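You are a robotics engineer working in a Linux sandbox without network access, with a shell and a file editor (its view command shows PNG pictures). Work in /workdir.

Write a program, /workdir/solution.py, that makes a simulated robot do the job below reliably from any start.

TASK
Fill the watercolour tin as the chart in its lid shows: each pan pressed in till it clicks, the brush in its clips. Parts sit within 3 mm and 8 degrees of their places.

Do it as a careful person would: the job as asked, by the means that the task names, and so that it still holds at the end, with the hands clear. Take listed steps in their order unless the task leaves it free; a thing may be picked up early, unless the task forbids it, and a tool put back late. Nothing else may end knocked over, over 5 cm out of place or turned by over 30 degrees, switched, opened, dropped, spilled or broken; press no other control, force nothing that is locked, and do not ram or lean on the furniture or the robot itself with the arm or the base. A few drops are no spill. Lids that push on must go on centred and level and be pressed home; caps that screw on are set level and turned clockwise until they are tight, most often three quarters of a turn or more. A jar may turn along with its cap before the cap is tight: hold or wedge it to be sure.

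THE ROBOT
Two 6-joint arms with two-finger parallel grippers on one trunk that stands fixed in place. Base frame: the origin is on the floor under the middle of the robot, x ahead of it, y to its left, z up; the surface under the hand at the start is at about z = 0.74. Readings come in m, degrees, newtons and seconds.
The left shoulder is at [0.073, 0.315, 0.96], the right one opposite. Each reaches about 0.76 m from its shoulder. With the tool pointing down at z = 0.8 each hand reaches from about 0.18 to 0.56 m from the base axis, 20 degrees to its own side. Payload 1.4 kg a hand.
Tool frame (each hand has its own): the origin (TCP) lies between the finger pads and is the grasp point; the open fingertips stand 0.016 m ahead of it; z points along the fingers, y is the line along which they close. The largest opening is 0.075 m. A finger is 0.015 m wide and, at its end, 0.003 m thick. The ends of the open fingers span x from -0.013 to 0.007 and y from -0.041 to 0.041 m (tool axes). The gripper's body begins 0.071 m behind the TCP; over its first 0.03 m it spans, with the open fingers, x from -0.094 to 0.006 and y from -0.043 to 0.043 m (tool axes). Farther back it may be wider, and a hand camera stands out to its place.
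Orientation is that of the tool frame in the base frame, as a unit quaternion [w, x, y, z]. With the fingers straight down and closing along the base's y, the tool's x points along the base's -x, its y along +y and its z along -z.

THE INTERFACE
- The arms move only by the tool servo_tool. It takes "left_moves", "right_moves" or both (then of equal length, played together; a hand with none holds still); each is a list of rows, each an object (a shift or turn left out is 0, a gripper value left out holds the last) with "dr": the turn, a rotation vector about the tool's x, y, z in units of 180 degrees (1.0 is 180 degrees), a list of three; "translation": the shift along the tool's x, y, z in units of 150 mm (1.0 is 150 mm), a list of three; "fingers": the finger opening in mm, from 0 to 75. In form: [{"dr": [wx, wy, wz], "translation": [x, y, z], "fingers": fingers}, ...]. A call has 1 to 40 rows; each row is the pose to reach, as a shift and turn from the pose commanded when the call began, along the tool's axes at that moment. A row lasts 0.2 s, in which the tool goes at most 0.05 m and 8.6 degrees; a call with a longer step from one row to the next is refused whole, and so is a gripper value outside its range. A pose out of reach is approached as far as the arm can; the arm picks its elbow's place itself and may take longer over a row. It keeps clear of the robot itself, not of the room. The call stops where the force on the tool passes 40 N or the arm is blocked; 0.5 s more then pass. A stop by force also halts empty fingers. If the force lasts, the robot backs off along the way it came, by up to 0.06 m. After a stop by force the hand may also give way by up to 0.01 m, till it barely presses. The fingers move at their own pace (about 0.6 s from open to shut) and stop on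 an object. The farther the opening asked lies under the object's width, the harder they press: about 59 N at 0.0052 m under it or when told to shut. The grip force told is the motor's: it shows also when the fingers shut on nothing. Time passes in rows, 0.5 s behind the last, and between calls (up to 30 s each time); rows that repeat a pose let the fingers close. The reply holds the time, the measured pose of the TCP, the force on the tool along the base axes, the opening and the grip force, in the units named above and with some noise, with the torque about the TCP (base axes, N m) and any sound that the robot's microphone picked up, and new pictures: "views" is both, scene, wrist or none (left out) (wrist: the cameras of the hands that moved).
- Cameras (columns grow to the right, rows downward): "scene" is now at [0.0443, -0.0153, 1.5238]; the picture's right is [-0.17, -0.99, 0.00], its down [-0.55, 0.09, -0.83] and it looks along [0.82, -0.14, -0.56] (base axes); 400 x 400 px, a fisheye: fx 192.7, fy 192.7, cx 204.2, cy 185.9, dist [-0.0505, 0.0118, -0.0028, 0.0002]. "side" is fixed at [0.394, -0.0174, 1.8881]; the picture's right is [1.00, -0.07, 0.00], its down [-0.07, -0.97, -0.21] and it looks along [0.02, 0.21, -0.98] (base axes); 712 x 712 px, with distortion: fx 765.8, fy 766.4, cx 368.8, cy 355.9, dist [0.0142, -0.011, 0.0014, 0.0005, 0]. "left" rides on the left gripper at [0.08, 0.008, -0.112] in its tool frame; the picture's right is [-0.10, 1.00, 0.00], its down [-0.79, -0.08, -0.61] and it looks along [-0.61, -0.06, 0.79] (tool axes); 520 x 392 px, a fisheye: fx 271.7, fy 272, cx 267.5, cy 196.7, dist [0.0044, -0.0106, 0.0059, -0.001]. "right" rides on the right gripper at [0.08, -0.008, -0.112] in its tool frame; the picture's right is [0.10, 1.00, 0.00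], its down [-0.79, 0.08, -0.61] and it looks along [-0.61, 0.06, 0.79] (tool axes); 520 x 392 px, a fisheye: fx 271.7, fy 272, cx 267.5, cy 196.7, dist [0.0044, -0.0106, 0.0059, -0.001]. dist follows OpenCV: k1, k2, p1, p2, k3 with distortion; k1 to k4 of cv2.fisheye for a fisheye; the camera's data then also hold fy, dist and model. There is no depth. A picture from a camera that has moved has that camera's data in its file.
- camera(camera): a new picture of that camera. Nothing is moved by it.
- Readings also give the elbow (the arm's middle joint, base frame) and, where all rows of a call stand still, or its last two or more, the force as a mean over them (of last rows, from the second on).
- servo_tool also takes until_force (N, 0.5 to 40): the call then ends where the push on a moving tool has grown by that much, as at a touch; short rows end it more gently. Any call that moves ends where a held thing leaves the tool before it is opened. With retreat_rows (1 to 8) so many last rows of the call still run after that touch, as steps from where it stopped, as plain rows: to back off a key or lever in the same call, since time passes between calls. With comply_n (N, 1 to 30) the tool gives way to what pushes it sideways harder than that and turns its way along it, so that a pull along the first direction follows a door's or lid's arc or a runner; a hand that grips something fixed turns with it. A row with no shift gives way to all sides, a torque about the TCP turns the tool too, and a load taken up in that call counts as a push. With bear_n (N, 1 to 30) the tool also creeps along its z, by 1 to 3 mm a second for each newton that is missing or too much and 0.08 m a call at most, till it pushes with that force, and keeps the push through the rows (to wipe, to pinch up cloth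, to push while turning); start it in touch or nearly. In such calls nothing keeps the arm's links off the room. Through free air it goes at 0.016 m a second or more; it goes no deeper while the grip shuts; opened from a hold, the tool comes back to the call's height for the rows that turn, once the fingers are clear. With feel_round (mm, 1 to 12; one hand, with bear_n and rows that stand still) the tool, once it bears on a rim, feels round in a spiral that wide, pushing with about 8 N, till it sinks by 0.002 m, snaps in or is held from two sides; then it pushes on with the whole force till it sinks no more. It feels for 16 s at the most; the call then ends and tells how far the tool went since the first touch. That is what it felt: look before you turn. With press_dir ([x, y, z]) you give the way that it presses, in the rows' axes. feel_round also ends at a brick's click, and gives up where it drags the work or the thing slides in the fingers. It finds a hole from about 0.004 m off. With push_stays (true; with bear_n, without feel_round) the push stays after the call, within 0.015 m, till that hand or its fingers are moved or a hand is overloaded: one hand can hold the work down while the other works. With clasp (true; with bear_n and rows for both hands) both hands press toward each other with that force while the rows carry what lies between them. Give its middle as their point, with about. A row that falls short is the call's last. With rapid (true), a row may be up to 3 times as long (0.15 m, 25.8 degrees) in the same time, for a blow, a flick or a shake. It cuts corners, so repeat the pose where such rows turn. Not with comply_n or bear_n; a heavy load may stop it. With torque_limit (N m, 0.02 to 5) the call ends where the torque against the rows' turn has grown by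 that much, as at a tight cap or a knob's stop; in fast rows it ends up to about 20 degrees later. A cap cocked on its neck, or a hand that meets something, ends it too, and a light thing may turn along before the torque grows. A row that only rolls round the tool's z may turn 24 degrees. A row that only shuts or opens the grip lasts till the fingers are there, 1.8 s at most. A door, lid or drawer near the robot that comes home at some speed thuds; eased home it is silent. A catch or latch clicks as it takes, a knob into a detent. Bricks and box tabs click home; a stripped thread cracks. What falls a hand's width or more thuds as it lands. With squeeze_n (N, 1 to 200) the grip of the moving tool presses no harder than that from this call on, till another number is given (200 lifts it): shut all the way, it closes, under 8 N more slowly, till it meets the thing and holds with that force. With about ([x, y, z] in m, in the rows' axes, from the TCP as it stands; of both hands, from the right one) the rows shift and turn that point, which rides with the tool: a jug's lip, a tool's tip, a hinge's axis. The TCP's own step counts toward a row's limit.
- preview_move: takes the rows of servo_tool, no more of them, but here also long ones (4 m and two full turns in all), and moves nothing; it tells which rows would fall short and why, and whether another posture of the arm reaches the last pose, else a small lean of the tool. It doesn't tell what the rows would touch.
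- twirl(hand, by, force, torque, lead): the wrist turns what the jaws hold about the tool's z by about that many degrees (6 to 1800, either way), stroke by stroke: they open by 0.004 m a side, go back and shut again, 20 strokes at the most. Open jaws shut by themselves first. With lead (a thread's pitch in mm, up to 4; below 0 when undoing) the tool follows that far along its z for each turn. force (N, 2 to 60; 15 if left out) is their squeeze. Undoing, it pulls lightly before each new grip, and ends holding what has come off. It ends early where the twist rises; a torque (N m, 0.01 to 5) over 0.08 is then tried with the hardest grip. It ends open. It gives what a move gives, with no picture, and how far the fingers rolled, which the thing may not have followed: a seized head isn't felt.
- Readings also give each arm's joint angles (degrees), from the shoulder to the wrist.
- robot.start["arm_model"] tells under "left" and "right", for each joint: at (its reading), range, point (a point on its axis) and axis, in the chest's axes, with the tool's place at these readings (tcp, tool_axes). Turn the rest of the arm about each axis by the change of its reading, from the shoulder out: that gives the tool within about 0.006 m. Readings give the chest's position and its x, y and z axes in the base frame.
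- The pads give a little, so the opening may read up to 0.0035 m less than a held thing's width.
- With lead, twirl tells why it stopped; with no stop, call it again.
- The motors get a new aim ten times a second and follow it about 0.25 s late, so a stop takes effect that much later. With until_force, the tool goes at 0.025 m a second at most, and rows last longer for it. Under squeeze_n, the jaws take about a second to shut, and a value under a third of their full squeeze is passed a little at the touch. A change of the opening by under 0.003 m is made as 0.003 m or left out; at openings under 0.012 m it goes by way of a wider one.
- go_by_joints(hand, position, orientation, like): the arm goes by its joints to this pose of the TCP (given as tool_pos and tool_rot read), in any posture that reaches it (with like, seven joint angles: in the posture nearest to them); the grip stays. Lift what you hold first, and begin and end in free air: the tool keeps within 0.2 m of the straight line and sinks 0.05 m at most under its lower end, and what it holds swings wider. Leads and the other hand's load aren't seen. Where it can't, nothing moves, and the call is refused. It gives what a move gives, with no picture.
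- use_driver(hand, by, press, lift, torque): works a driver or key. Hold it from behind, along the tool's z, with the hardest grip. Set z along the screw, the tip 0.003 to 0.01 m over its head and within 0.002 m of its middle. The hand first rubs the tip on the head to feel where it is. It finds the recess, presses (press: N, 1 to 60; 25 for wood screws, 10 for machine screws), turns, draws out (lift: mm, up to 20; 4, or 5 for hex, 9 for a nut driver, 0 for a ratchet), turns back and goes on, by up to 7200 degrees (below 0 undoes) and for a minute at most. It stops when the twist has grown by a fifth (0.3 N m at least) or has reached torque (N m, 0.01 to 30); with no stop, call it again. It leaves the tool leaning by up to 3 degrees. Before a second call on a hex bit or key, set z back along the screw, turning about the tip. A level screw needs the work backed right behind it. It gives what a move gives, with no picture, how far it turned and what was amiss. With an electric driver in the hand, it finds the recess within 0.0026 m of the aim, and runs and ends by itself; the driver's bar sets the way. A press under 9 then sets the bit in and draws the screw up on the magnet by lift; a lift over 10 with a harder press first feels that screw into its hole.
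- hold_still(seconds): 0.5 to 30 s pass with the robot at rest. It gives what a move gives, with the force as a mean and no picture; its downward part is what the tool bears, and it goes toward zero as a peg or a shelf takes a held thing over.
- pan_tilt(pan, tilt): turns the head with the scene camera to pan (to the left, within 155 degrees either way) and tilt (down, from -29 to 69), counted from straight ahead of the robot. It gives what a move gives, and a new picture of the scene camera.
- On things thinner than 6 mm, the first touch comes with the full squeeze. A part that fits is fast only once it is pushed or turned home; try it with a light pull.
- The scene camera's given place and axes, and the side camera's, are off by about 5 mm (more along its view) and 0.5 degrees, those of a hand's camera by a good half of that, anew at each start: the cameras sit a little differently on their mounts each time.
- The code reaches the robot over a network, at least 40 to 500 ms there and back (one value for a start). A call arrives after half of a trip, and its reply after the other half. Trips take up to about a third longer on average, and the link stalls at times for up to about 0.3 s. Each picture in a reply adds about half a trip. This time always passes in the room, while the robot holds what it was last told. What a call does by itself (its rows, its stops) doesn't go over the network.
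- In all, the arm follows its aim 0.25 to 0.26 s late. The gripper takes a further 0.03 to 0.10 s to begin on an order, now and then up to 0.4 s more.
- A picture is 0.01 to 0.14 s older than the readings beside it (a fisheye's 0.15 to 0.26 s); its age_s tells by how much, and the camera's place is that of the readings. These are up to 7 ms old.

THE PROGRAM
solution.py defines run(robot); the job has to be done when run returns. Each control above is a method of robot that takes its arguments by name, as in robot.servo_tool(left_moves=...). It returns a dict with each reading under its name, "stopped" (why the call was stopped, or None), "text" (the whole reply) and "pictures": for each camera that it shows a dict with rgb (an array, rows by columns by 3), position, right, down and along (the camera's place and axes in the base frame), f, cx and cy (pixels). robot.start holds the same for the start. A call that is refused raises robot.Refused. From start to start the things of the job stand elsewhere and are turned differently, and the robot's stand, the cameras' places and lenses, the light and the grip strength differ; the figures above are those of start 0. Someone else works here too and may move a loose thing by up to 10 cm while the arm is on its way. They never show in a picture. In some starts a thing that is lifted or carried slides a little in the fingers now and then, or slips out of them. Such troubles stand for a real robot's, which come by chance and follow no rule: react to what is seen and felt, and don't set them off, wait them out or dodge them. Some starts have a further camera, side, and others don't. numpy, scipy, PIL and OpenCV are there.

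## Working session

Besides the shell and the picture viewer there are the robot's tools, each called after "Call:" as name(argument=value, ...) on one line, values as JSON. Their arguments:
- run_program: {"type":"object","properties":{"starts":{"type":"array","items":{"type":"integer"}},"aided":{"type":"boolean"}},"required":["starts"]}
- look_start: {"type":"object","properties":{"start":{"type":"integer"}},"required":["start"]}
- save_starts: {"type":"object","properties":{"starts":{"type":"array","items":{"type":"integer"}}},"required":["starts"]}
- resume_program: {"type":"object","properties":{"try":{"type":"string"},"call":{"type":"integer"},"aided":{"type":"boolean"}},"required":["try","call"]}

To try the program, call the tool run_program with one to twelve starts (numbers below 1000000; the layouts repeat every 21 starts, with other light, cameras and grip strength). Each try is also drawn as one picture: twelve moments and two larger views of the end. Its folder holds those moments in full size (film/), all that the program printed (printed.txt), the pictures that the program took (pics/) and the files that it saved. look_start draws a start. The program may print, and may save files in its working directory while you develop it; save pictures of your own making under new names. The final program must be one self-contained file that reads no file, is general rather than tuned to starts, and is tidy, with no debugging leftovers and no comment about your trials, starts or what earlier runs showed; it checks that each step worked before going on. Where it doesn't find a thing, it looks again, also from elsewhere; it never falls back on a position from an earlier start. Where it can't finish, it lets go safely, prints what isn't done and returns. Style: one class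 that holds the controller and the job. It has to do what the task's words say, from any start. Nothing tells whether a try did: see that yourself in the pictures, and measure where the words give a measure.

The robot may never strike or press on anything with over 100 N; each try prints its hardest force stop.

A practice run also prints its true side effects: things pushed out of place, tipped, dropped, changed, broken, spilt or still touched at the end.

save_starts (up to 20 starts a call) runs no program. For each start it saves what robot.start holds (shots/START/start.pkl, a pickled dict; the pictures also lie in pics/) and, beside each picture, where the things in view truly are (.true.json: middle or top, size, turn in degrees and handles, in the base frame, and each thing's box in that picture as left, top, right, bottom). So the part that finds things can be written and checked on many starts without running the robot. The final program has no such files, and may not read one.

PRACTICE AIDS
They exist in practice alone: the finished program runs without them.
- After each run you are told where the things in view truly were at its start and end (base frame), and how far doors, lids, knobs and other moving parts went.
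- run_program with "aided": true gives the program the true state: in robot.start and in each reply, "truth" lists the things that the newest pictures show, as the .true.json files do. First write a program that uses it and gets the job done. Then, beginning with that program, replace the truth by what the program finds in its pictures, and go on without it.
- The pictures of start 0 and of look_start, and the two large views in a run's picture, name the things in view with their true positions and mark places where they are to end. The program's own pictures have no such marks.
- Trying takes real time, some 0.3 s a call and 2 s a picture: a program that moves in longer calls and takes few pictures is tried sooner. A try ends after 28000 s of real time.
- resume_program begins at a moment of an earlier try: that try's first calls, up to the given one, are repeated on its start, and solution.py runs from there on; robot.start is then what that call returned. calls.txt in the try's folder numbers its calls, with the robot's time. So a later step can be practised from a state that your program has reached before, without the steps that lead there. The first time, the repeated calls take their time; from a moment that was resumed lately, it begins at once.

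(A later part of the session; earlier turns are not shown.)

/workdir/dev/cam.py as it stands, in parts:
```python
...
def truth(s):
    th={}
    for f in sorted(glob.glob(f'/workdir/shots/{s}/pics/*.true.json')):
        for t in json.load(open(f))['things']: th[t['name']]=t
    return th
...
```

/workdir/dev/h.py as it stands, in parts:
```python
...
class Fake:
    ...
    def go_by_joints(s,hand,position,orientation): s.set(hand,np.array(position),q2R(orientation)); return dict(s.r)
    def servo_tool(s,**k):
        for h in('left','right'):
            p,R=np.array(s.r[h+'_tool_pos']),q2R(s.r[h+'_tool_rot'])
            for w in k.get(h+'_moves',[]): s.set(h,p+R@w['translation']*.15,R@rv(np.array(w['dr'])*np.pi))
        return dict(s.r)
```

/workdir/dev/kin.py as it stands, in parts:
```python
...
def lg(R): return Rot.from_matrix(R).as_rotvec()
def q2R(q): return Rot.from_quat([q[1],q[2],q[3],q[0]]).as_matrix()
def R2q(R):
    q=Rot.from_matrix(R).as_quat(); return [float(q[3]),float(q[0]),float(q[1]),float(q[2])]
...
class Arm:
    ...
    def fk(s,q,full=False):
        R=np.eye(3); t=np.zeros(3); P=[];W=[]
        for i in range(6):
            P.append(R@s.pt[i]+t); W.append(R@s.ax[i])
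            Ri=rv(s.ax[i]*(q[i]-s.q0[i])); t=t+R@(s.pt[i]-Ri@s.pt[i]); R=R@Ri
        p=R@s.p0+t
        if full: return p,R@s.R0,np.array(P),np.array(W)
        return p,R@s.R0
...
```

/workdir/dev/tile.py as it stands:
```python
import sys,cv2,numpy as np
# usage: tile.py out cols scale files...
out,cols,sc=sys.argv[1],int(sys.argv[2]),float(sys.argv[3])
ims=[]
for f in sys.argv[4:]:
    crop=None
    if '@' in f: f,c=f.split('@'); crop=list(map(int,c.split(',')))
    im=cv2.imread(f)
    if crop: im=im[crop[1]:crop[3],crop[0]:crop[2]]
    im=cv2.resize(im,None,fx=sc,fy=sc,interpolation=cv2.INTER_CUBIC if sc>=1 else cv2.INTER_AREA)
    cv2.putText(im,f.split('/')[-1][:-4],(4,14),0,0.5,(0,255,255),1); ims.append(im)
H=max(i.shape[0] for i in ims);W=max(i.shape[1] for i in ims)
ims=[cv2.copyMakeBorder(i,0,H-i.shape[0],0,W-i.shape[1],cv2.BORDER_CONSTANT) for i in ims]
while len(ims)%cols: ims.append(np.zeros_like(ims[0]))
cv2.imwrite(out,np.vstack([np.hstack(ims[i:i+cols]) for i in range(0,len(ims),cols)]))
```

View /workdir/dev/m1.png

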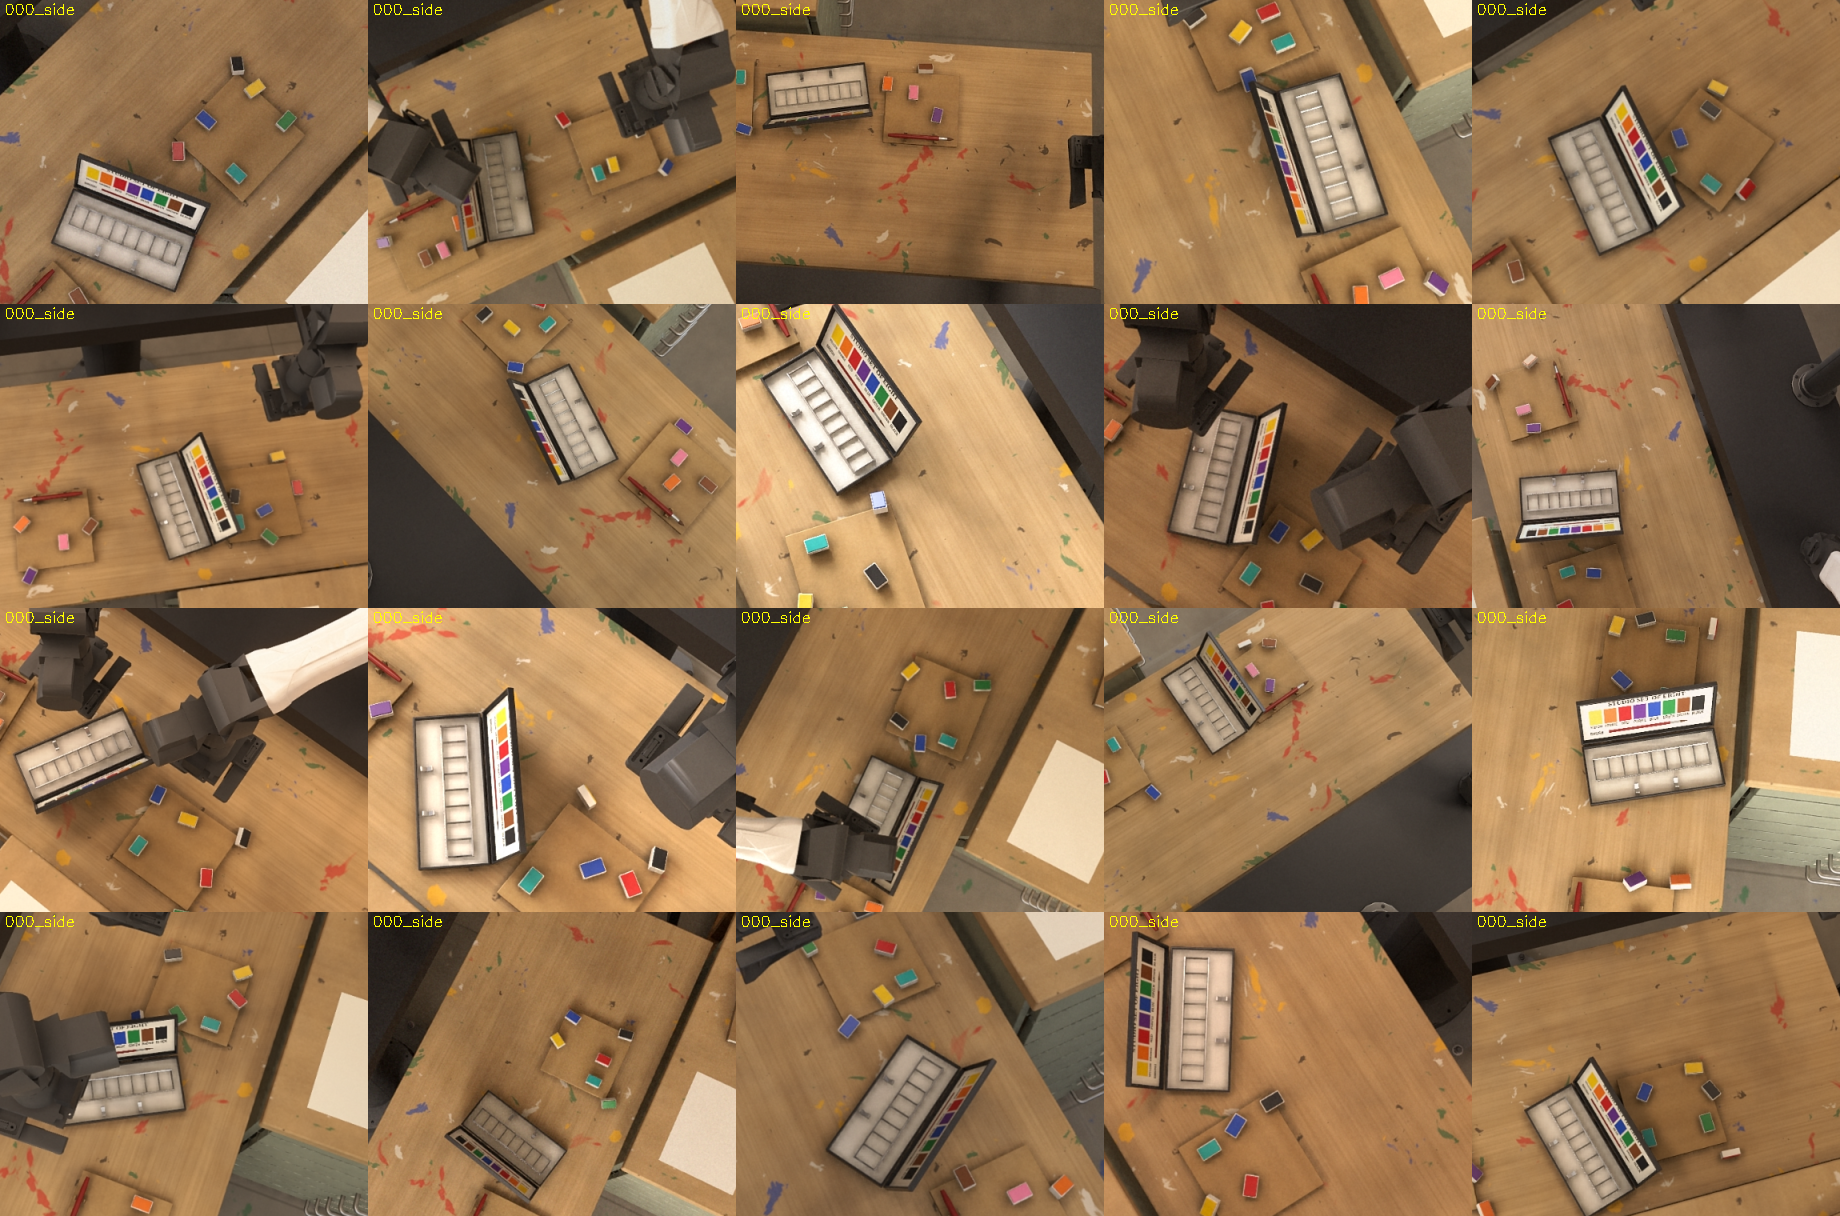

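```bash
cd /workdir; export OMP_NUM_THREADS=1; cat > dev/an4.py <<'E'
import sys; sys.path.insert(0,'dev')
from cam import *
np.set_printoptions(suppress=True,linewidth=200,precision=4)
for s in (0,5,1001):
    st=pickle.load(open(f'shots/{s}/start.pkl','rb'))
    print(st['chest position'],st['chest axes'])
    for h in('left','right'):
        a=Arm(st,h); p,R,P,W=a.fk(np.radians([0,0,90,90,90,0]),True); print(h,p,R.ravel()); print(np.c_[P,W])
        if s: break
print(st['arm_model']['left'])
Lg=pickle.load(open('runs/008_start26/log.pkl','rb')); st=Lg[0][2]
for h in('left','right'):
    a=Arm(st,h); E=[]
    for n,kw,r,c in Lg:
        p,R=a.fk(np.radians(r[h+'_joint angles'])[J]); E.append(np.r_[(p-r[h+'_tool_pos'])*1e3,np.degrees(lg(R@q2R(r[h+'_tool_rot']).T))])
    E=np.unique(np.round(E,2),axis=0); print(h,E.mean(0),E.std(0))
E
python3 dev/an4.py
```

```text
[0.0001, 0.0001, 0.9599] [[1.0, 0.0, 0.0], [0.0, 1.0, 0.0], [0.0, 0.0, 1.0]]
left [0.2811 0.3001 1.0436] [-1.     -0.     -0.0001 -0.      1.     -0.      0.0001 -0.     -1.    ]
[[ 0.0601  0.3001  0.919   0.      0.     -1.    ]
 [ 0.0801  0.3001  0.9599  0.      1.      0.    ]
 [ 0.0801  0.3001  1.2239  0.      1.      0.    ]
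 [ 0.3252  0.3001  1.2839  0.      1.      0.    ]
 [ 0.3646  0.3001  1.2099  1.     -0.     -0.0001]
 [ 0.3251  0.3001  1.1746  0.0001  0.      1.    ]]
right [ 0.2811 -0.2999  1.0436] [-1.     -0.0001  0.     -0.0001  1.      0.     -0.      0.     -1.    ]
[[ 0.0601 -0.2999  0.919   0.      0.      1.    ]
 [ 0.0801 -0.2999  0.9599 -0.      1.      0.    ]
 [ 0.0801 -0.2999  1.2239 -0.      1.      0.    ]
 [ 0.3251 -0.2999  1.2839 -0.      1.      0.    ]
 [ 0.3646 -0.2999  1.2099 -1.     -0.     -0.    ]
 [ 0.3251 -0.2999  1.1746  0.      0.     -1.    ]]
[-0.0001, -0.0, 0.96] [[1.0, 0.0, 0.0], [0.0, 1.0, 0.0], [0.0, 0.0, 1.0]]
left [0.2809 0.3    1.0437] [-1.      0.0002 -0.      0.0002  1.      0.0001  0.      0.0001 -1.    ]
[[ 0.0599  0.3     0.9191  0.      0.     -1.    ]
 [ 0.0799  0.3     0.96    0.0001  1.      0.    ]
 [ 0.0799  0.3     1.2239  0.0001  1.      0.    ]
 [ 0.325   0.2999  1.284   0.0001  1.      0.    ]
 [ 0.3644  0.3     1.21    1.     -0.0001 -0.    ]
 [ 0.3249  0.3     1.1746  0.0001 -0.      1.    ]]
[0.0, 0.0, 0.9601] [[1.0, 0.0, 0.0], [0.0, 1.0, 0.0], [0.0, 0.0, 1.0]]
left [0.2809 0.2999 1.0437] [-1.      0.0001  0.      0.0001  1.     -0.     -0.     -0.     -1.    ]
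[[ 0.06    0.3     0.9192  0.      0.     -1.    ]
 [ 0.0799  0.3     0.9601  0.      1.      0.    ]
 [ 0.08    0.3     1.2241  0.      1.     -0.    ]
 [ 0.3249  0.3     1.2841  0.      1.     -0.    ]
 [ 0.3645  0.3     1.2101  1.     -0.0001  0.    ]
 [ 0.325   0.3     1.1748 -0.      0.      1.    ]]
{'at': [-27.53, 7.01, 0.0, 104.1, 70.8, 90.11, -26.74], 'range': [[-148.0, 173.0], [-88.0, 118.0], [0.0, 0.0], [2.0, 175.0], [-88.0, 88.0], [2.0, 178.0], [-118.0, 118.0]], 'point': [[0.06, 0.3, -0.0409], [0.0777, 0.3092, 0.0], [0.0777, 0.3092, 0.0], [0.1063, 0.3241, 0.262], [0.3281, 0.4397, 0.2298], [0.361, 0.4569, 0.1545], [0.3249, 0.4381, 0.1205]], 'axis': [[0.0, 0.0, -1.0], [-0.4622, 0.8868, 0.0], [0.0, 0.0, 0.0], [-0.4622, 0.8868, 0.0], [-0.4622, 0.8868, 0.0], [0.8863, 0.4619, -0.0333], [0.0304, 0.0137, 0.9994]], 'slides': [False, False, False, False, False, False, False], 'tcp': [0.2769, 0.4357, -0.0091], 'tool_axes': [[-0.9994, -0.0135, 0.0306], [-0.0139, 0.9998, -0.0133], [-0.0304, -0.0137, -0.9994]]}
left [ 0.0244 -0.2395  0.0032 -0.0043  0.0063  0.007 ] [0.2667 0.2538 0.2582 0.0522 0.0634 0.05  ]
right [-0.1407 -0.118  -0.108  -0.02    0.0207 -0.0227] [0.2532 0.2344 0.2216 0.0676 0.0617 0.0733]
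```

```bash
cd /workdir; export OMP_NUM_THREADS=1; cat > dev/k2.py <<'E'
import numpy as np
from scipy.spatial.transform import Rotation
DEG=np.pi/180
def turn(v):
    v=np.asarray(v,float); return Rotation.from_rotvec(v.reshape(-1,3)).as_matrix().reshape(v.shape[:-1]+(3,3))
def about(axis,a): return turn(np.multiply.outer(a,np.eye(3)[axis]))
FLIP=np.diag([-1.,1,-1]); WRIST=np.array([.044,0,.1664])
LOW=np.radians([-148,-88,-88,-178,-88,-118]); HIGH=np.radians([148,118,85,-2,88,118])
def fk(base,q):
    a=q[...,0]; A=about(2,a); s=np.cumsum(q[...,1:4],-1)
    w=np.array([.02,0,0])+about(1,s[...,0])@[0,0,.264]+about(1,s[...,1])@[.245,0,.06]+about(1,s[...,2])@[0,0,-.074]
    R=A@about(1,s[...,2])@about(0,q[...,4])@about(2,q[...,5])@FLIP
    return base+(A@w[...,None])[...,0]+R@WRIST,R
def ik(base,p,R):
    w=p-R@WRIST-base; a=np.arctan2(w[...,1],w[...,0]); M=about(2,-a)@R@FLIP
    t=np.arctan2(M[...,0,2],M[...,2,2]); r=np.hypot(w[...,0],w[...,1])-.02+.074*np.sin(t); z=w[...,2]+.074*np.cos(t)
    f=np.hypot(.245,.06); c=(r*r+z*z-.264**2-f*f)/(2*.264*f); e=np.arccos(np.clip(c,-1,1))
    b=np.arctan2(r,z)-np.arctan2(f*np.sin(e),.264+f*np.cos(e)); d=e-np.arctan2(.245,.06)
    q=np.stack([a,b,d,t-b-d,-np.arcsin(np.clip(M[...,1,2],-1,1)),np.arctan2(M[...,1,0],M[...,1,1])],-1)
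    m=np.minimum(np.minimum(q-LOW,HIGH-q).min(-1),e-np.radians(12))
    return q,np.where(c<1,m,-1)
BASE={'left':np.array([.06,.3,.96]),'right':np.array([.06,-.3,.96])}
E
cat > dev/an5.py <<'E'
import sys; sys.path.insert(0,'dev')
from cam import *
from k2 import *
np.set_printoptions(suppress=True,linewidth=200,precision=4)
st=pickle.load(open('shots/0/start.pkl','rb'))
for h,sg in(('left',[-1,1,1,1,1,1]),('right',[1,1,1,1,-1,-1])):
    q=np.radians((np.array(st[h+'_joint angles'])[J]-[0,0,90,90,90,0])*sg); p,R=fk(BASE[h],q); print(p,st[h+'_tool_pos'],np.degrees(lg(R@q2R(st[h+'_tool_rot']).T)),np.degrees(ik(BASE[h],p,R)[0]-q))
P=np.arange(-35,46,5)
def rng(h,p,Ro):
    out=[]
    for fl in(0,np.pi):
        R=Ro@about(2,fl)@FLIP@about(1,-P*DEG)
        m=np.minimum(ik(BASE[h],p+0*R[:,0],R)[1],ik(BASE[h],p+[0,0,.02]+0*R[:,0],R)[1])>5*DEG
        out+=list(P[m])
    if not out: return '   .'
    out=np.array(out); return '%4d'%out[np.abs(out-10).argmin()]
for s in range(21):
    T=truth(s); t=T['watercolour tin']; Rt=about(2,t['yaw']*DEG); o=np.array([*t['centre'][:2],.74])
    print('== %d tin %s yaw %d'%(s,o[:2],t['yaw']))
    for h in BASE:
        pk=''
        for n in('gamboge','cadmium','crimson','mauve','cobalt','viridian','umber','lampblack'):
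            p=T.get(n+' pan'); pk+=rng(h,np.array(p['centre'])+[0,0,.016],about(2,p['yaw']*DEG)) if p else '   ?'
        print('  ',h[0],'wells',''.join(rng(h,o+Rt@[-.077+.022*i,.009,.028],Rt) for i in range(8)),' clip',rng(h,o+Rt@[0,-.03,.025],Rt),' pick',pk)
E
python3 dev/an5.py
```

```text
[0.2539 0.5893 0.9519] [0.2538, 0.5897, 0.9522] [0.018  0.0198 0.0029] [ 0.  0. -0.  0. -0. -0.]
[ 0.2972 -0.401   0.9487] [0.2971, -0.4011, 0.949] [-0.1035 -0.027   0.0456] [ 0. -0.  0. -0.  0. -0.]
== 0 tin [0.527 0.088] yaw -85
   l wells   10  10  10  10  15  20  25  30  clip   10  pick   10   .  20   .  10  10   .  10
   r wells    .   .   .   .   .  45 -25 -20  clip   35  pick    .  35   .  25   .   .  10   .
== 1 tin [ 0.519 -0.097] yaw 23
   l wells    .   .   .   .   .   .   .   .  clip    .  pick   10   .  10   .  10  10   .  10
   r wells   10  10  10  10  10  15  20  25  clip   10  pick    .  10  20  10  40   .  10  45
== 2 tin [0.456 0.006] yaw 164
   l wells   25  20  15  10  10  10  10  10  clip   10  pick   10  40  10   .  10  10   .  10
   r wells   20  15  10  10  10  10  10  10  clip   10  pick    .  10  30  10   .   .  10   .
== 3 tin [0.513 0.095] yaw 101
   l wells   15  10  10  10  10  10  10  10  clip   10  pick   10  40  10   .  10  10   .  10
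   r wells   35  35  40  45   .   .   .   .  clip    .  pick    .  20   .  10   .   .  15   .
== 4 tin [ 0.521 -0.017] yaw 82
   l wells   40  40 -15 -10  -5   0   5  10  clip    .  pick   10   .  10   .  10  10   .  10
   r wells   10  10  10  15  20  25  30  35  clip   30  pick    .  10   .  10  35   .  10   .
== 5 tin [0.44  0.035] yaw 176
   l wells   15  10  10  10  10  10  10  10  clip   10  pick   10  45  10   .  10  10   .  10
   r wells   25  20  10  10  10  10  10  10  clip   15  pick    .  20   .  10  35   .  10   .
== 6 tin [0.426 0.117] yaw -12
   l wells   10  10  10  10  10  10  10  10  clip   10  pick   10   .  10   .  10  10  -5  10
   r wells   15  20  25  30  35  40  40  45  clip   15  pick    .  10   .  10   .   .  10   .
== 7 tin [0.52  0.076] yaw 11
   l wells   10  10  10  10  10  15  20  25  clip   15  pick   10   .  10   .  10  20   .  10
   r wells   15  20  25  30  35  40  45   .  clip   25  pick    .  10   .  30   .   .  15   .
== 8 tin [ 0.425 -0.067] yaw 71
   l wells   25  20  15  10  10  10  10  10  clip   -5  pick   10   .  10   .  10  10   .  10
   r wells   10  10  10  10  10  10  10  10  clip   10  pick   40  10  45  10  15   .  10  45
== 9 tin [ 0.432 -0.07 ] yaw 96
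   l wells   30  25  20  15  10  10  10  10  clip   20  pick   15   .  10   .  10  10   .  10
   r wells   10  10  10  10  10  10  10  10  clip   10  pick    .  10   .  10  10   .  10  40
== 10 tin [ 0.383 -0.083] yaw 22
   l wells   10  10  10  10  10  10  10  10  clip   15  pick   10   .  10   .  10  10   .  10
   r wells   10  10  10  10  10  10  10  10  clip   10  pick   10  10   .  10  10   .  10  25
== 11 tin [0.477 0.053] yaw -13
   l wells   10  10  10  10  10  10  15  20  clip   10  pick   10   .  10   .  10  10   .  10
   r wells   10  10  15  20  25  30  35  40  clip   10  pick    .  10   .  10   .   .  10   .
== 12 tin [ 0.41  -0.072] yaw -28
   l wells   10  10  10  10  10  15  20  25  clip   10  pick   10  45  10   .  10  10   .  10
   r wells   10  10  10  10  10  10  10  10  clip   10  pick   20  10   .  10  10   .  10  45
== 13 tin [ 0.498 -0.006] yaw 43
   l wells   10  10  10  10  15  20  25  30  clip    .  pick   10   .  10   .  10  10   .  10
   r wells   10  10  10  10  15  20  25  30  clip   15  pick   35  10   .  10  40   .  10   .
== 14 tin [ 0.427 -0.123] yaw -88
   l wells   10  15  20  25  30  30  35  40  clip   15  pick   10   .  10   .  10  10   .  10
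   r wells   10  10  10  10  10  10  10  10  clip   10  pick  -10  10  30  10  10   .  10  10
== 15 tin [0.51 0.04] yaw -178
   l wells   30  25  20  15  10  10  10  10  clip   10  pick   10   .  10   .  10  10   .  10
   r wells   40  35  30  25  20  15  10  10  clip   30  pick    .  20   .  10   .   .  10   .
== 16 tin [0.512 0.134] yaw 16
   l wells   10  10  10  10  10  10  10  15  clip   10  pick   10  40  15  20  10  10   .  10
   r wells   25  30  35  40  45   .   .   .  clip   35  pick    .   .   .  10   .   .  -5   .
== 17 tin [ 0.422 -0.008] yaw 28
   l wells   10  10  10  10  10  10  10  10  clip   10  pick   10   .  10   .  10  10   .  10
   r wells   10  10  10  10  10  10  10  15  clip   10  pick    .  10   .  10  15  30  10   .
== 18 tin [ 0.476 -0.028] yaw 168
   l wells   35  30  25  20  10  10  10  10  clip   10  pick   10   .  10   .  10  35   . -10
   r wells   20  15  10  10  10  10  10  10  clip   10  pick   40  10   .  10   .   .  30   .
== 19 tin [ 0.472 -0.022] yaw -149
   l wells  -15 -10  -5   0   5  10  10  10  clip   10  pick   10   .  10   .  10  10   .  10
   r wells   25  20  15  10  10  10  10  10  clip   10  pick   45   .   .   .   .   .  10   .
== 20 tin [ 0.49  -0.064] yaw -124
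   l wells    .   .   .   .   .   .   .   .  clip    .  pick   30   .  10   .  10  20   .  10
   r wells   25  20  10  10  10  10  10  10  clip   10  pick    .  20   .  10   .   .  10  25
```

```bash
cd /workdir; export OMP_NUM_THREADS=1; cat > dev/c2.py <<'E'
import pickle
from k2 import *
from kin import lg,q2R,R2q,J
np.set_printoptions(suppress=True,linewidth=220,precision=2)
SIGN={'left':np.array([-1,1,1,1,1,1]),'right':np.array([1,1,1,1,-1,-1])}; ZERO=np.array([0,0,90,90,90,0])
def jac(base,q):
    Q=q+np.vstack([np.zeros(6),1e-5*np.eye(6)]); p,R=fk(base,Q)
    return np.vstack([(p[1:]-p[0]).T,Rotation.from_matrix(R[1:]@R[0].T).as_rotvec().T])/1e-5
def tool(yaw,pitch=0): return about(2,yaw*DEG)@FLIP@about(1,-pitch*DEG)
class C:
    def __init__(s,r):
        s.r=r; s.last=r.start; s.log=[('start',None,r.start)]; s.qc={}; s.qt={}
        s.lag={h:np.radians([[-.5,-1.7,-1.5,-1.3,-1.1,-.8],[.5,1.2,.8,1.3,1.1,.8]]) for h in BASE}
    def rec(s,n,kw,rep):
        if 'left_tool_pos' in rep: s.last=rep
        rep['qc']={h:v.copy() for h,v in s.qc.items()}
        s.log.append((n,kw,rep)); return rep
    def save(s): pickle.dump(s.log,open('log.pkl','wb'))
    def q(s,h):
        q=np.radians((np.array(s.last[h+'_joint angles'])[J]-ZERO)*SIGN[h]); Jv=jac(BASE[h],q)[:3]
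        return q+Jv.T@np.linalg.solve(Jv@Jv.T+np.eye(3)*.25**2,s.last[h+'_tool_pos']-fk(BASE[h],q)[0])
    def pose(s,h): return fk(BASE[h],s.q(h))
    def home(s,h,p,R):
        s.qc[h]=ik(BASE[h],np.array(p,float),R)[0]; s.qt[h]=s.qc[h].copy()
        return s.rec('go',{},s.r.go_by_joints(hand=h,position=list(map(float,p)),orientation=R2q(R)))
    def rows(s,h,qs,fingers=None,**kw):
        p0,R0=fk(BASE[h],s.qc[h]); P,R=fk(BASE[h],np.array(qs)); rows=[]
        for p,r in zip(P,R):
            rows.append({'dr':(lg(R0.T@r)/np.pi).tolist(),'translation':(R0.T@(p-p0)/.15).tolist()})
            if fingers is not None: rows[-1]['fingers']=fingers
        kw[h+'_moves']=rows; s.qc[h]=np.array(qs[-1])
        return s.rec('servo',kw,s.r.servo_tool(**kw))
    def step(s,h,qt,tol=.1,hold=2,per=6,**kw):
        q=s.q(h); e=qt-q; mv=abs(e)>tol*DEG; L=s.lag[h]; up=(e>0).astype(int); lag=L[up,np.arange(6)]
        qc=np.where(mv,qt+lag,np.clip(s.qc[h],q+L[0]*.7+L[1]*.3,q+L[0]*.3+L[1]*.7)); q0=np.where(mv,q+lag,qc)
        n=int(np.clip(np.ceil(np.abs(e).sum()/DEG/per),1,36))
        rep=s.rows(h,[s.qc[h]]*0+([q0] if n>1 else [])+[q0+(qc-q0)*i/n for i in range(1,n+1)]+[qc]*hold,**kw); s.qt[h]=qt
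        q1=s.q(h)
        for j in range(6):
            if mv[j]:
                if abs(q1[j]-q[j])>.15*DEG: L[up[j],j]=qc[j]-q1[j]
                else: L[up[j],j]+=np.sign(e[j])*.08*DEG
        return rep
    def goto(s,h,p,R,it=1,tol=.12,say=True,**kw):
        qt,m=ik(BASE[h],np.array(p,float),R); assert m>0,(p,m)
        for i in range(it):
            s.step(h,qt,tol,**kw)
            if say: s.say(h)
            if abs(s.q(h)-qt).max()<tol*DEG*1.2: break
    def say(s,h,tag=''):
        L=s.last; print(len(s.log)-1,tag,'t%.0f'%L['time'],'e',(s.q(h)-s.qt[h])/DEG,'dp',(s.pose(h)[0]-fk(BASE[h],s.qt[h])[0])*1e3,'lag',(s.qc[h]-s.q(h))/DEG,'F',L[h+'_contact_force'],L['stopped'] or '')
    def true(s,name):
        T=s.last['truth']; T=T['things'] if isinstance(T,dict) else T
        return next((t for t in T if t['name']==name),None)
E
cat > solution.py <<'E'
import sys
sys.path.insert(0,'/workdir/dev')
from c2 import *
def run(robot):
    g=C(robot); h='left'
    try:
        E=turn(np.radians([1.85,1.3,-2.0])).T; off=np.array([.002,.007,0])
        g.home(h,[0.40,0.25,0.90],tool(10,10))
        P=np.array([.443,.281,.754]); R=E@tool(19,10)
        g.goto(h,P-off+[0,0,.035],R,it=5,fingers=44)
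        g.rows(h,[g.qc[h]],views='wrist')
        g.goto(h,P-off+[0,0,.0165],R,it=4)
        g.rows(h,[g.qc[h]],views='wrist')
        r=g.rows(h,[g.qc[h]]*4,fingers=0,views='wrist'); print(r['text']); print(g.true('gamboge pan'))
        g.goto(h,P-off+[0,0,.07],R,views='wrist'); print(g.true('gamboge pan'))
        Rt=about(2,176*DEG); W=np.array([.44,.035,.74])+Rt@[-.011,.009,.0114]; R=E@tool(-4,10)
        g.goto(h,W-off+[0,0,.07],R,views='wrist'); print(g.true('gamboge pan'))
        p=W-off+[0,0,.0165+.012]
        for k in range(3):
            g.goto(h,p,R,it=4); g.rows(h,[g.qc[h]],views='wrist'); t=g.true('gamboge pan'); print(t,W)
            p=g.pose(h)[0]+W+[0,0,.010]-t['centre']
        g.goto(h,p,R,it=4); g.rows(h,[g.qc[h]],views='wrist'); print(g.true('gamboge pan'),W)
        for k in range(1,8):
            g.goto(h,p-[0,0,.0012*k],R,views='wrist'); print(g.true('gamboge pan'),[k for k in g.last if k not in g.log[0][2]])
    finally:
        g.save()
E
python3 -c "
import pickle
L=pickle.load(open('runs/004_start0/log.pkl','rb'))
print(type(L[0][2]['truth']), str(L[0][2]['truth'])[:300]); print([len(l[2].get('truth',[])) for l in L])" 2>&1 | tail -3
```

```text
<class 'list'> [{'name': 'watercolour tin', 'centre': [0.527, 0.088, 0.746], 'size': [0.206, 0.092, 0.013], 'yaw': -85.0, 'tilt': 0, 'foot_top_z': [0.74, 0.753]}, {'name': 'travel brush', 'centre': [0.476, -0.12, 0.762], 'size': [0.132, 0.009, 0.009], 'yaw': -90.0, 'tilt': 2, 'foot_top_z': [0.757, 0.767]}, {'name'
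[12, 12, 16, 16, 16, 16, 16, 16, 16, 16, 16, 16, 16, 16, 16, 16, 16, 16]
```

Call:
run_program(starts=[26], aided=true)

```text
start 26: the program ran to its end; ended at 48 s after 35 calls; force stops 0; side effects: wc pan yellow is still touched; picture: runs/009_start26/film.png
truly, at the start (base frame, m): watercolour tin middle [0.44, 0.035, 0.746], turned 176.0 degrees; travel brush middle [0.426, -0.17, 0.762], turned -90.0 degrees; gamboge pan middle [0.443, 0.281, 0.754], turned 19.0 degrees; cadmium pan middle [0.574, -0.105, 0.75], turned 157.0 degrees; crimson pan middle [0.495, 0.345, 0.749], turned -54.0 degrees; mauve pan middle [0.579, -0.23, 0.749], turned -5.0 degrees; cobalt pan middle [0.424, 0.197, 0.754], turned 78.0 degrees; viridian pan middle [0.569, 0.301, 0.753], turned 85.0 degrees; umber pan middle [0.473, -0.227, 0.754], turned -42.0 degrees; lampblack pan middle [0.406, 0.33, 0.751], turned 127.0 degrees; pan board middle [0.489, 0.257, 0.744], turned -91.0 degrees; turquoise pan middle [0.526, 0.206, 0.754], turned -91.0 degrees; watercolour tin lid middle [0.435, -0.036, 0.795], turned to 112.0 degrees (shut 0.0, open 112.0); brush board middle [0.488, -0.17, 0.751], turned -90.0 degrees; rose pan middle [0.518, -0.151, 0.754], turned -90.0 degrees
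truly, at the end (base frame, m): watercolour tin middle [0.44, 0.035, 0.746], turned 176.0 degrees; travel brush middle [0.426, -0.17, 0.762], turned -90.0 degrees; gamboge pan middle [0.45, 0.025, 0.753], turned -3.0 degrees; cadmium pan middle [0.574, -0.105, 0.75], turned 157.0 degrees; crimson pan middle [0.495, 0.345, 0.749], turned -54.0 degrees; mauve pan middle [0.579, -0.23, 0.749], turned -5.0 degrees; cobalt pan middle [0.424, 0.197, 0.754], turned 78.0 degrees; viridian pan middle [0.569, 0.301, 0.753], turned 85.0 degrees; umber pan middle [0.473, -0.227, 0.754], turned -42.0 degrees; lampblack pan middle [0.406, 0.33, 0.751], turned 127.0 degrees; watercolour tin lid middle [0.435, -0.036, 0.795], turned to 112.0 degrees (shut 0.0, open 112.0); rose pan middle [0.518, -0.151, 0.754], turned -90.0 degrees; turquoise pan middle [0.526, 0.206, 0.754], turned -91.0 degrees; brush board middle [0.488, -0.17, 0.751], turned -90.0 degrees; pan board middle [0.489, 0.257, 0.744], turned -91.0 degrees; etching paper middle [0.77, 0.19, 0.85], its own corners [[0.695, 0.095, 0.85], [0.845, 0.095, 0.85], [0.845, 0.285, 0.85], [0.695, 0.285, 0.85]], 100% lying open
truly, parts that move: watercolour tin lid turns from 0 (shut) to 112 (open) degrees: 112 at the start, 112 to 112 on the way, 112 at the end
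28  0.19 -0.62  0.23 -0.4 ] F [0.3, -0.9, 0.2] 
{'name': 'gamboge pan', 'centre': [0.45, 0.025, 0.76], 'size': [0.019, 0.03, 0.012], 'yaw': -3.0, 'tilt': 2, 'foot_top_z': [0.754, 0.767]} ['left_mean force', 'right_mean force', "left joints allow a turn about the tool's z of", 'qc']
30  t42 e [-0.1  -0.11 -0.02 -0.04  0.02  0.07] dp [ 0.06 -1.07  0.99] lag [-0.14  1.58  0.2  -1.18  0.15 -0.4 ] F [-1.2, 1.0, 1.1] 
{'name': 'gamboge pan', 'centre': [0.451, 0.025, 0.76], 'size': [0.019, 0.03, 0.012], 'yaw': -3.0, 'tilt': 3, 'foot_top_z': [0.754, 0.767]} ['left_mean force', 'right_mean force', "left joints allow a turn about the tool's z of", 'qc']
31  t43 e [-0.1  -0.12 -0.02  0.01  0.02  0.08] dp [-0.09 -0.96  1.  ] lag [-0.14  1.66  0.13 -1.19  0.15 -0.41] F [-1.3, 1.6, 1.0] 
{'name': 'gamboge pan', 'centre': [0.451, 0.025, 0.759], 'size': [0.019, 0.03, 0.012], 'yaw': -3.0, 'tilt': 3, 'foot_top_z': [0.753, 0.766]} ['left_mean force', 'right_mean force', "left joints allow a turn about the tool's z of", 'qc']
32  t45 e [-0.11  0.04 -0.08 -0.08  0.01  0.08] dp [ 0.02 -1.12 -0.01] lag [-0.13  1.58  0.11 -1.18  0.15 -0.4 ] F [-1.8, 2.3, 0.6] 
{'name': 'gamboge pan', 'centre': [0.451, 0.025, 0.757], 'size': [0.019, 0.03, 0.012], 'yaw': -3.0, 'tilt': 2, 'foot_top_z': [0.751, 0.764]} ['left_mean force', 'right_mean force', "left joints allow a turn about the tool's z of", 'qc']
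33  t46 e [-0.12 -0.14  0.09  0.21  0.01  0.08] dp [-1.35 -0.23  0.68] lag [-0.12  0.52  0.62 -0.69  0.15 -0.4 ] F [1.5, -1.4, 0.7] 
{'name': 'gamboge pan', 'centre': [0.449, 0.026, 0.756], 'size': [0.019, 0.03, 0.012], 'yaw': -3.0, 'tilt': 2, 'foot_top_z': [0.749, 0.762]} ['left_mean force', 'right_mean force', "left joints allow a turn about the tool's z of", 'qc']
34  t47 e [-0.11 -0.17  0.12 -0.19  0.01  0.07] dp [-0.02 -1.15  0.84] lag [-0.12  1.75  0.03 -0.99  0.15 -0.4 ] F [-1.2, 1.5, 2.1] 
{'name': 'gamboge pan', 'centre': [0.451, 0.025, 0.755], 'size': [0.019, 0.03, 0.012], 'yaw': -3.0, 'tilt': 3, 'foot_top_z': [0.749, 0.762]} ['left_mean force', 'right_mean force', "left joints allow a turn about the tool's z of", 'qc']
35  t48 e [-0.11 -0.05  0.14  0.    0.01  0.07] dp [-1.07 -0.39 -0.15] lag [-0.13  1.72 -0.04 -0.46  0.15 -0.4 ] F [-3.5, 3.9, 2.9] 
{'name': 'gamboge pan', 'centre': [0.45, 0.025, 0.753], 'size': [0.019, 0.03, 0.012], 'yaw': -3.0, 'tilt': 2, 'foot_top_z': [0.747, 0.76]} ['left_mean force', 'right_mean force', "left joints allow a turn about the tool's z of", 'qc']
```

```bash
cd /workdir; cut -c1-230 runs/009_start26/printed.txt | head -62; ls runs/009_start26/pics | grep png | tr '\n' ' '
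```

```text
2  t4 e [ 0.07 -0.06  0.07  0.14  0.12 -0.14] dp [-0.91  0.95  0.05] lag [ 0.43  1.26  0.73 -1.44  0.22  0.94] F [-0.9, 0.0, 1.1] 
4  t6 e [-0.26  0.18 -0.42  0.37  0.11 -0.04] dp [ 0.66 -1.38  0.29] lag [-0.24  1.07  1.15 -1.81  0.24  0.42] F [0.6, 0.9, 2.1] 
5  t8 e [ 0.09 -0.04  0.17 -0.23  0.13 -0.05] dp [-0.04  1.   -0.37] lag [ 0.34 -1.66  0.98 -1.58  0.22  0.42] F [3.8, -0.2, -1.0] 
6  t9 e [ 0.09 -0.02 -0.63  0.36 -0.27 -0.04] dp [ 2.92 -0.3   2.4 ] lag [ 0.17 -0.86 -0.87  0.94 -0.83  0.42] F [-2.0, 0.6, -1.9] 
7  t10 e [ 0.06  0.06  0.37 -0.34  0.42 -0.04] dp [-1.26  1.68 -1.75] lag [ 0.2  -0.93  0.61 -1.24  0.68  0.42] F [1.9, -0.4, 0.2] 
time: 12.5
left_tool_pos: [0.4396, 0.276, 0.7688]
left_tool_rot: [0.094, -0.184, 0.978, 0.003]
left_contact_force: [2.4, 0.4, -1.6]
left_mean force: [2.18, -0.25, -0.04]
left_moment: [-0.01, 0.07, -0.02]
left_finger_gap: 0.0289
left_finger_force: 57.8
left_joint angles: [2.2, 37.0, 0.0, 105.3, 27.1, 92.7, 23.2]
left_elbow: [0.2389, 0.293, 1.1709]
right_tool_pos: [0.2915, -0.4088, 0.98]
right_tool_rot: [-0.014, 0.005, 1.0, 0.003]
right_contact_force: [-0.6, -0.8, 0.0]
right_mean force: [-0.11, -0.03, 0.01]
right_moment: [0.02, 0.01, -0.03]
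right_finger_gap: 0.0751
right_finger_force: 0.0
right_joint angles: [-21.5, 6.7, 0.0, 97.8, 77.1, 90.3, -20.8]
right_elbow: [0.1071, -0.319, 1.2221]
left joints allow a turn about the tool's z of: [150.0, -90.0]
chest position: [0.0, -0.0002, 0.96]
chest axes: [[1.0, 0.0, 0.0], [0.0, 1.0, 0.0], [0.0, 0.0, 1.0]]
head pan, tilt: [13.9, 51.9]
{'name': 'gamboge pan', 'centre': [0.445, 0.277, 0.754], 'size': [0.019, 0.03, 0.012], 'yaw': 20.0, 'tilt': 1, 'foot_top_z': [0.748, 0.761]}
10  t15 e [ 0.07 -0.25  0.6  -0.48  0.02 -0.04] dp [-1.13  0.57 -0.77] lag [ 0.16 -1.41 -1.47  1.42 -0.85  0.41] F [0.0, -0.1, -2.6] 
{'name': 'gamboge pan', 'centre': [0.445, 0.276, 0.808], 'size': [0.019, 0.03, 0.012], 'yaw': 20.0, 'tilt': 2, 'foot_top_z': [0.801, 0.814]}
11  t20 e [ 0.16 -0.32 -0.62  0.58 -0.16  0.11] dp [ 1.77 -0.31  5.25] lag [-0.4   1.39 -0.85  0.85  0.85  0.83] F [-5.2, 3.6, -0.2] 
{'name': 'gamboge pan', 'centre': [0.46, 0.026, 0.811], 'size': [0.019, 0.03, 0.012], 'yaw': -3.0, 'tilt': 3, 'foot_top_z': [0.805, 0.817]}
12  t22 e [ 0.05 -0.03  0.12 -0.22  0.13  0.11] dp [ 0.73  0.34 -0.25] lag [-0.44  1.42  0.49 -1.02  0.71  0.34] F [0.2, 0.5, 1.6] 
13  t23 e [ 0.07 -0.13  0.2  -0.24 -0.16  0.11] dp [ 0.25 -0.16  0.27] lag [-0.25  0.67  0.    1.08 -0.69  0.34] F [0.0, 0.7, 0.7] 
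14  t24 e [ 0.09 -0.11  0.23 -0.23  0.05  0.11] dp [ 0.54  0.67 -0.08] lag [-0.26  1.53 -1.07  1.16  0.66  0.34] F [-3.0, 2.0, 0.7] 
15  t25 e [ 0.08 -0.09  0.14 -0.12  0.04  0.11] dp [0.4  0.57 0.13] lag [-0.22  0.61 -1.07  1.12  0.26  0.34] F [-2.4, 2.2, 0.6] 
{'name': 'gamboge pan', 'centre': [0.459, 0.027, 0.764], 'size': [0.019, 0.03, 0.012], 'yaw': -3.0, 'tilt': 2, 'foot_top_z': [0.758, 0.771]} [0.45 0.03 0.75]
17  t28 e [ 0.    0.85 -0.38  0.29 -0.   -0.06] dp [-1.4   1.06 -5.13] lag [-0.48 -2.26  0.87 -1.31  0.18  0.89] F [5.3, -3.2, -1.0] 
18  t29 e [ 0.03 -0.09  0.07 -0.19  0.01 -0.06] dp [ 0.73 -0.14  0.48] lag [-0.26 -2.16  0.8  -1.12  0.17  0.39] F [5.6, -3.4, -1.7] 
19  t30 e [ 0.   -0.04  0.22  0.18  0.   -0.05] dp [-1.54  1.18 -0.59] lag [-0.21 -1.12  0.11  0.91  0.18  0.38] F [0.4, -0.9, -1.1] 
20  t31 e [ 0.03 -0.12 -0.18  0.07  0.01 -0.06] dp [ 1.09 -0.43  1.69] lag [-0.23 -0.99 -0.82 -1.19  0.17  0.38] F [-1.3, 1.6, -1.9] 
{'name': 'gamboge pan', 'centre': [0.451, 0.025, 0.762], 'size': [0.019, 0.03, 0.012], 'yaw': -3.0, 'tilt': 2, 'foot_top_z': [0.756, 0.769]} [0.45 0.03 0.75]
22  t33 e [-0.05  0.04  0.15 -0.22  0.02 -0.05] dp [-0.22 -0.19 -0.89] lag [-0.17  1.46 -0.97  1.13  0.15  0.38] F [-3.8, 3.2, 1.0] 
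23  t34 e [-0.   -0.04  0.05  0.16 -0.1  -0.14] dp [-0.89  0.35  0.1 ] lag [-0.21  0.45 -0.95  0.82  0.27  0.48] F [-4.1, 3.5, -0.6] 
24  t36 e [-0.05 -0.01 -0.01  0.09  0.02  0.25] dp [-0.46 -0.31  0.12] lag [-0.16  0.35 -0.39 -1.29  0.14  0.64] F [-1.3, 1.1, 0.2] 
25  t37 e [-0.06 -0.01 -0.02 -0.12  0.02  0.05] dp [ 0.29 -0.77  0.15] lag [-0.16  0.34 -0.38 -0.43  0.14 -0.85] F [-3.8, 1.0, -1.5] 
{'name': 'gamboge pan', 'centre': [0.451, 0.024, 0.763], 'size': [0.019, 0.03, 0.012], 'yaw': -3.0, 'tilt': 2, 'foot_top_z': [0.756, 0.769]} [0.45 0.03 0.75]
27  t39 e [-0.06  0.02  0.1  -0.05 -0.07  0.07] dp [-0.72 -0.36 -0.54] lag [-0.18  0.29  0.7  -1.22  0.23 -0.4 ] F [1.7, -1.6, 0.2] 
{'name': 'gamboge pan', 'centre': [0.45, 0.025, 0.76], 'size': [0.019, 0.03, 0.012], 'yaw': -3.0, 'tilt': 2, 'foot_top_z': [0.754, 0.767]} [0.45 0.03 0.75]
29  t41 e [-0.06 -0.09  0.07  0.07 -0.07  0.07] dp [-0.77 -0.36  0.41] lag [-0.18  0.28  0.19 -0.62  0.23 -0.4 ] F [0.3, -0.9, 0.2] 
{'name': 'gamboge pan', 'centre': [0.45, 0.025, 0.76], 'size': [0.019, 0.03, 0.012], 'yaw': -3.0, 'tilt': 2, 'foot_top_z': [0.754, 0.767]} ['left_mean force', 'right_mean force', "left joints allow a turn about the tool's z of", '
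30  t42 e [-0.1  -0.11 -0.02 -0.04  0.02  0.07] dp [ 0.06 -1.07  0.99] lag [-0.14  1.58  0.2  -1.18  0.15 -0.4 ] F [-1.2, 1.0, 1.1] 
{'name': 'gamboge pan', 'centre': [0.451, 0.025, 0.76], 'size': [0.019, 0.03, 0.012], 'yaw': -3.0, 'tilt': 3, 'foot_top_z': [0.754, 0.767]} ['left_mean force', 'right_mean force', "left joints allow a turn about the tool's z of", 
31  t43 e [-0.1  -0.12 -0.02  0.01  0.02  0.08] dp [-0.09 -0.96  1.  ] lag [-0.14  1.66  0.13 -1.19  0.15 -0.41] F [-1.3, 1.6, 1.0] 
{'name': 'gamboge pan', 'centre': [0.451, 0.025, 0.759], 'size': [0.019, 0.03, 0.012], 'yaw': -3.0, 'tilt': 3, 'foot_top_z': [0.753, 0.766]} ['left_mean force', 'right_mean force', "left joints allow a turn about the tool's z of",
32  t45 e [-0.11  0.04 -0.08 -0.08  0.01  0.08] dp [ 0.02 -1.12 -0.01] lag [-0.13  1.58  0.11 -1.18  0.15 -0.4 ] F [-1.8, 2.3, 0.6] 
{'name': 'gamboge pan', 'centre': [0.451, 0.025, 0.757], 'size': [0.019, 0.03, 0.012], 'yaw': -3.0, 'tilt': 2, 'foot_top_z': [0.751, 0.764]} ['left_mean force', 'right_mean force', "left joints allow a turn about the tool's z of",
33  t46 e [-0.12 -0.14  0.09  0.21  0.01  0.08] dp [-1.35 -0.23  0.68] lag [-0.12  0.52  0.62 -0.69  0.15 -0.4 ] F [1.5, -1.4, 0.7] 
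{'name': 'gamboge pan', 'centre': [0.449, 0.026, 0.756], 'size': [0.019, 0.03, 0.012], 'yaw': -3.0, 'tilt': 2, 'foot_top_z': [0.749, 0.762]} ['left_mean force', 'right_mean force', "left joints allow a turn about the tool's z of",
34  t47 e [-0.11 -0.17  0.12 -0.19  0.01  0.07] dp [-0.02 -1.15  0.84] lag [-0.12  1.75  0.03 -0.99  0.15 -0.4 ] F [-1.2, 1.5, 2.1] 
{'name': 'gamboge pan', 'centre': [0.451, 0.025, 0.755], 'size': [0.019, 0.03, 0.012], 'yaw': -3.0, 'tilt': 3, 'foot_top_z': [0.749, 0.762]} ['left_mean force', 'right_mean force', "left joints allow a turn about the tool's z of",
000_left.png 000_right.png 000_scene.png 000_side.png 003_left.png 009_left.png 010_left.png 012_left.png 013_left.png 020_left.png 026_left.png 032_left.png 034_left.png 035_left.png 036_left.png 038_left.png 039_left.png 040_left.png 041_left.png 042_left.png 
```

```bash
cd /workdir; P=runs/009_start26/pics; python3 dev/tile.py dev/m1.png 3 2.5 $P/003_left.png@150,60,400,260 $P/009_left.png@150,60,400,260 $P/010_left.png@150,60,400,260 $P/013_left.png@150,60,400,260 $P/034_left.png@150,60,400,260 $P/042_left.png@150,60,400,260; tail -5 runs/009_start26/calls.txt | cut -c1-200
```

```text
31 43.3 s servo_tool
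32 44.6 s servo_tool
33 45.8 s servo_tool
34 47.0 s servo_tool
35 48.3 s servo_tool
```

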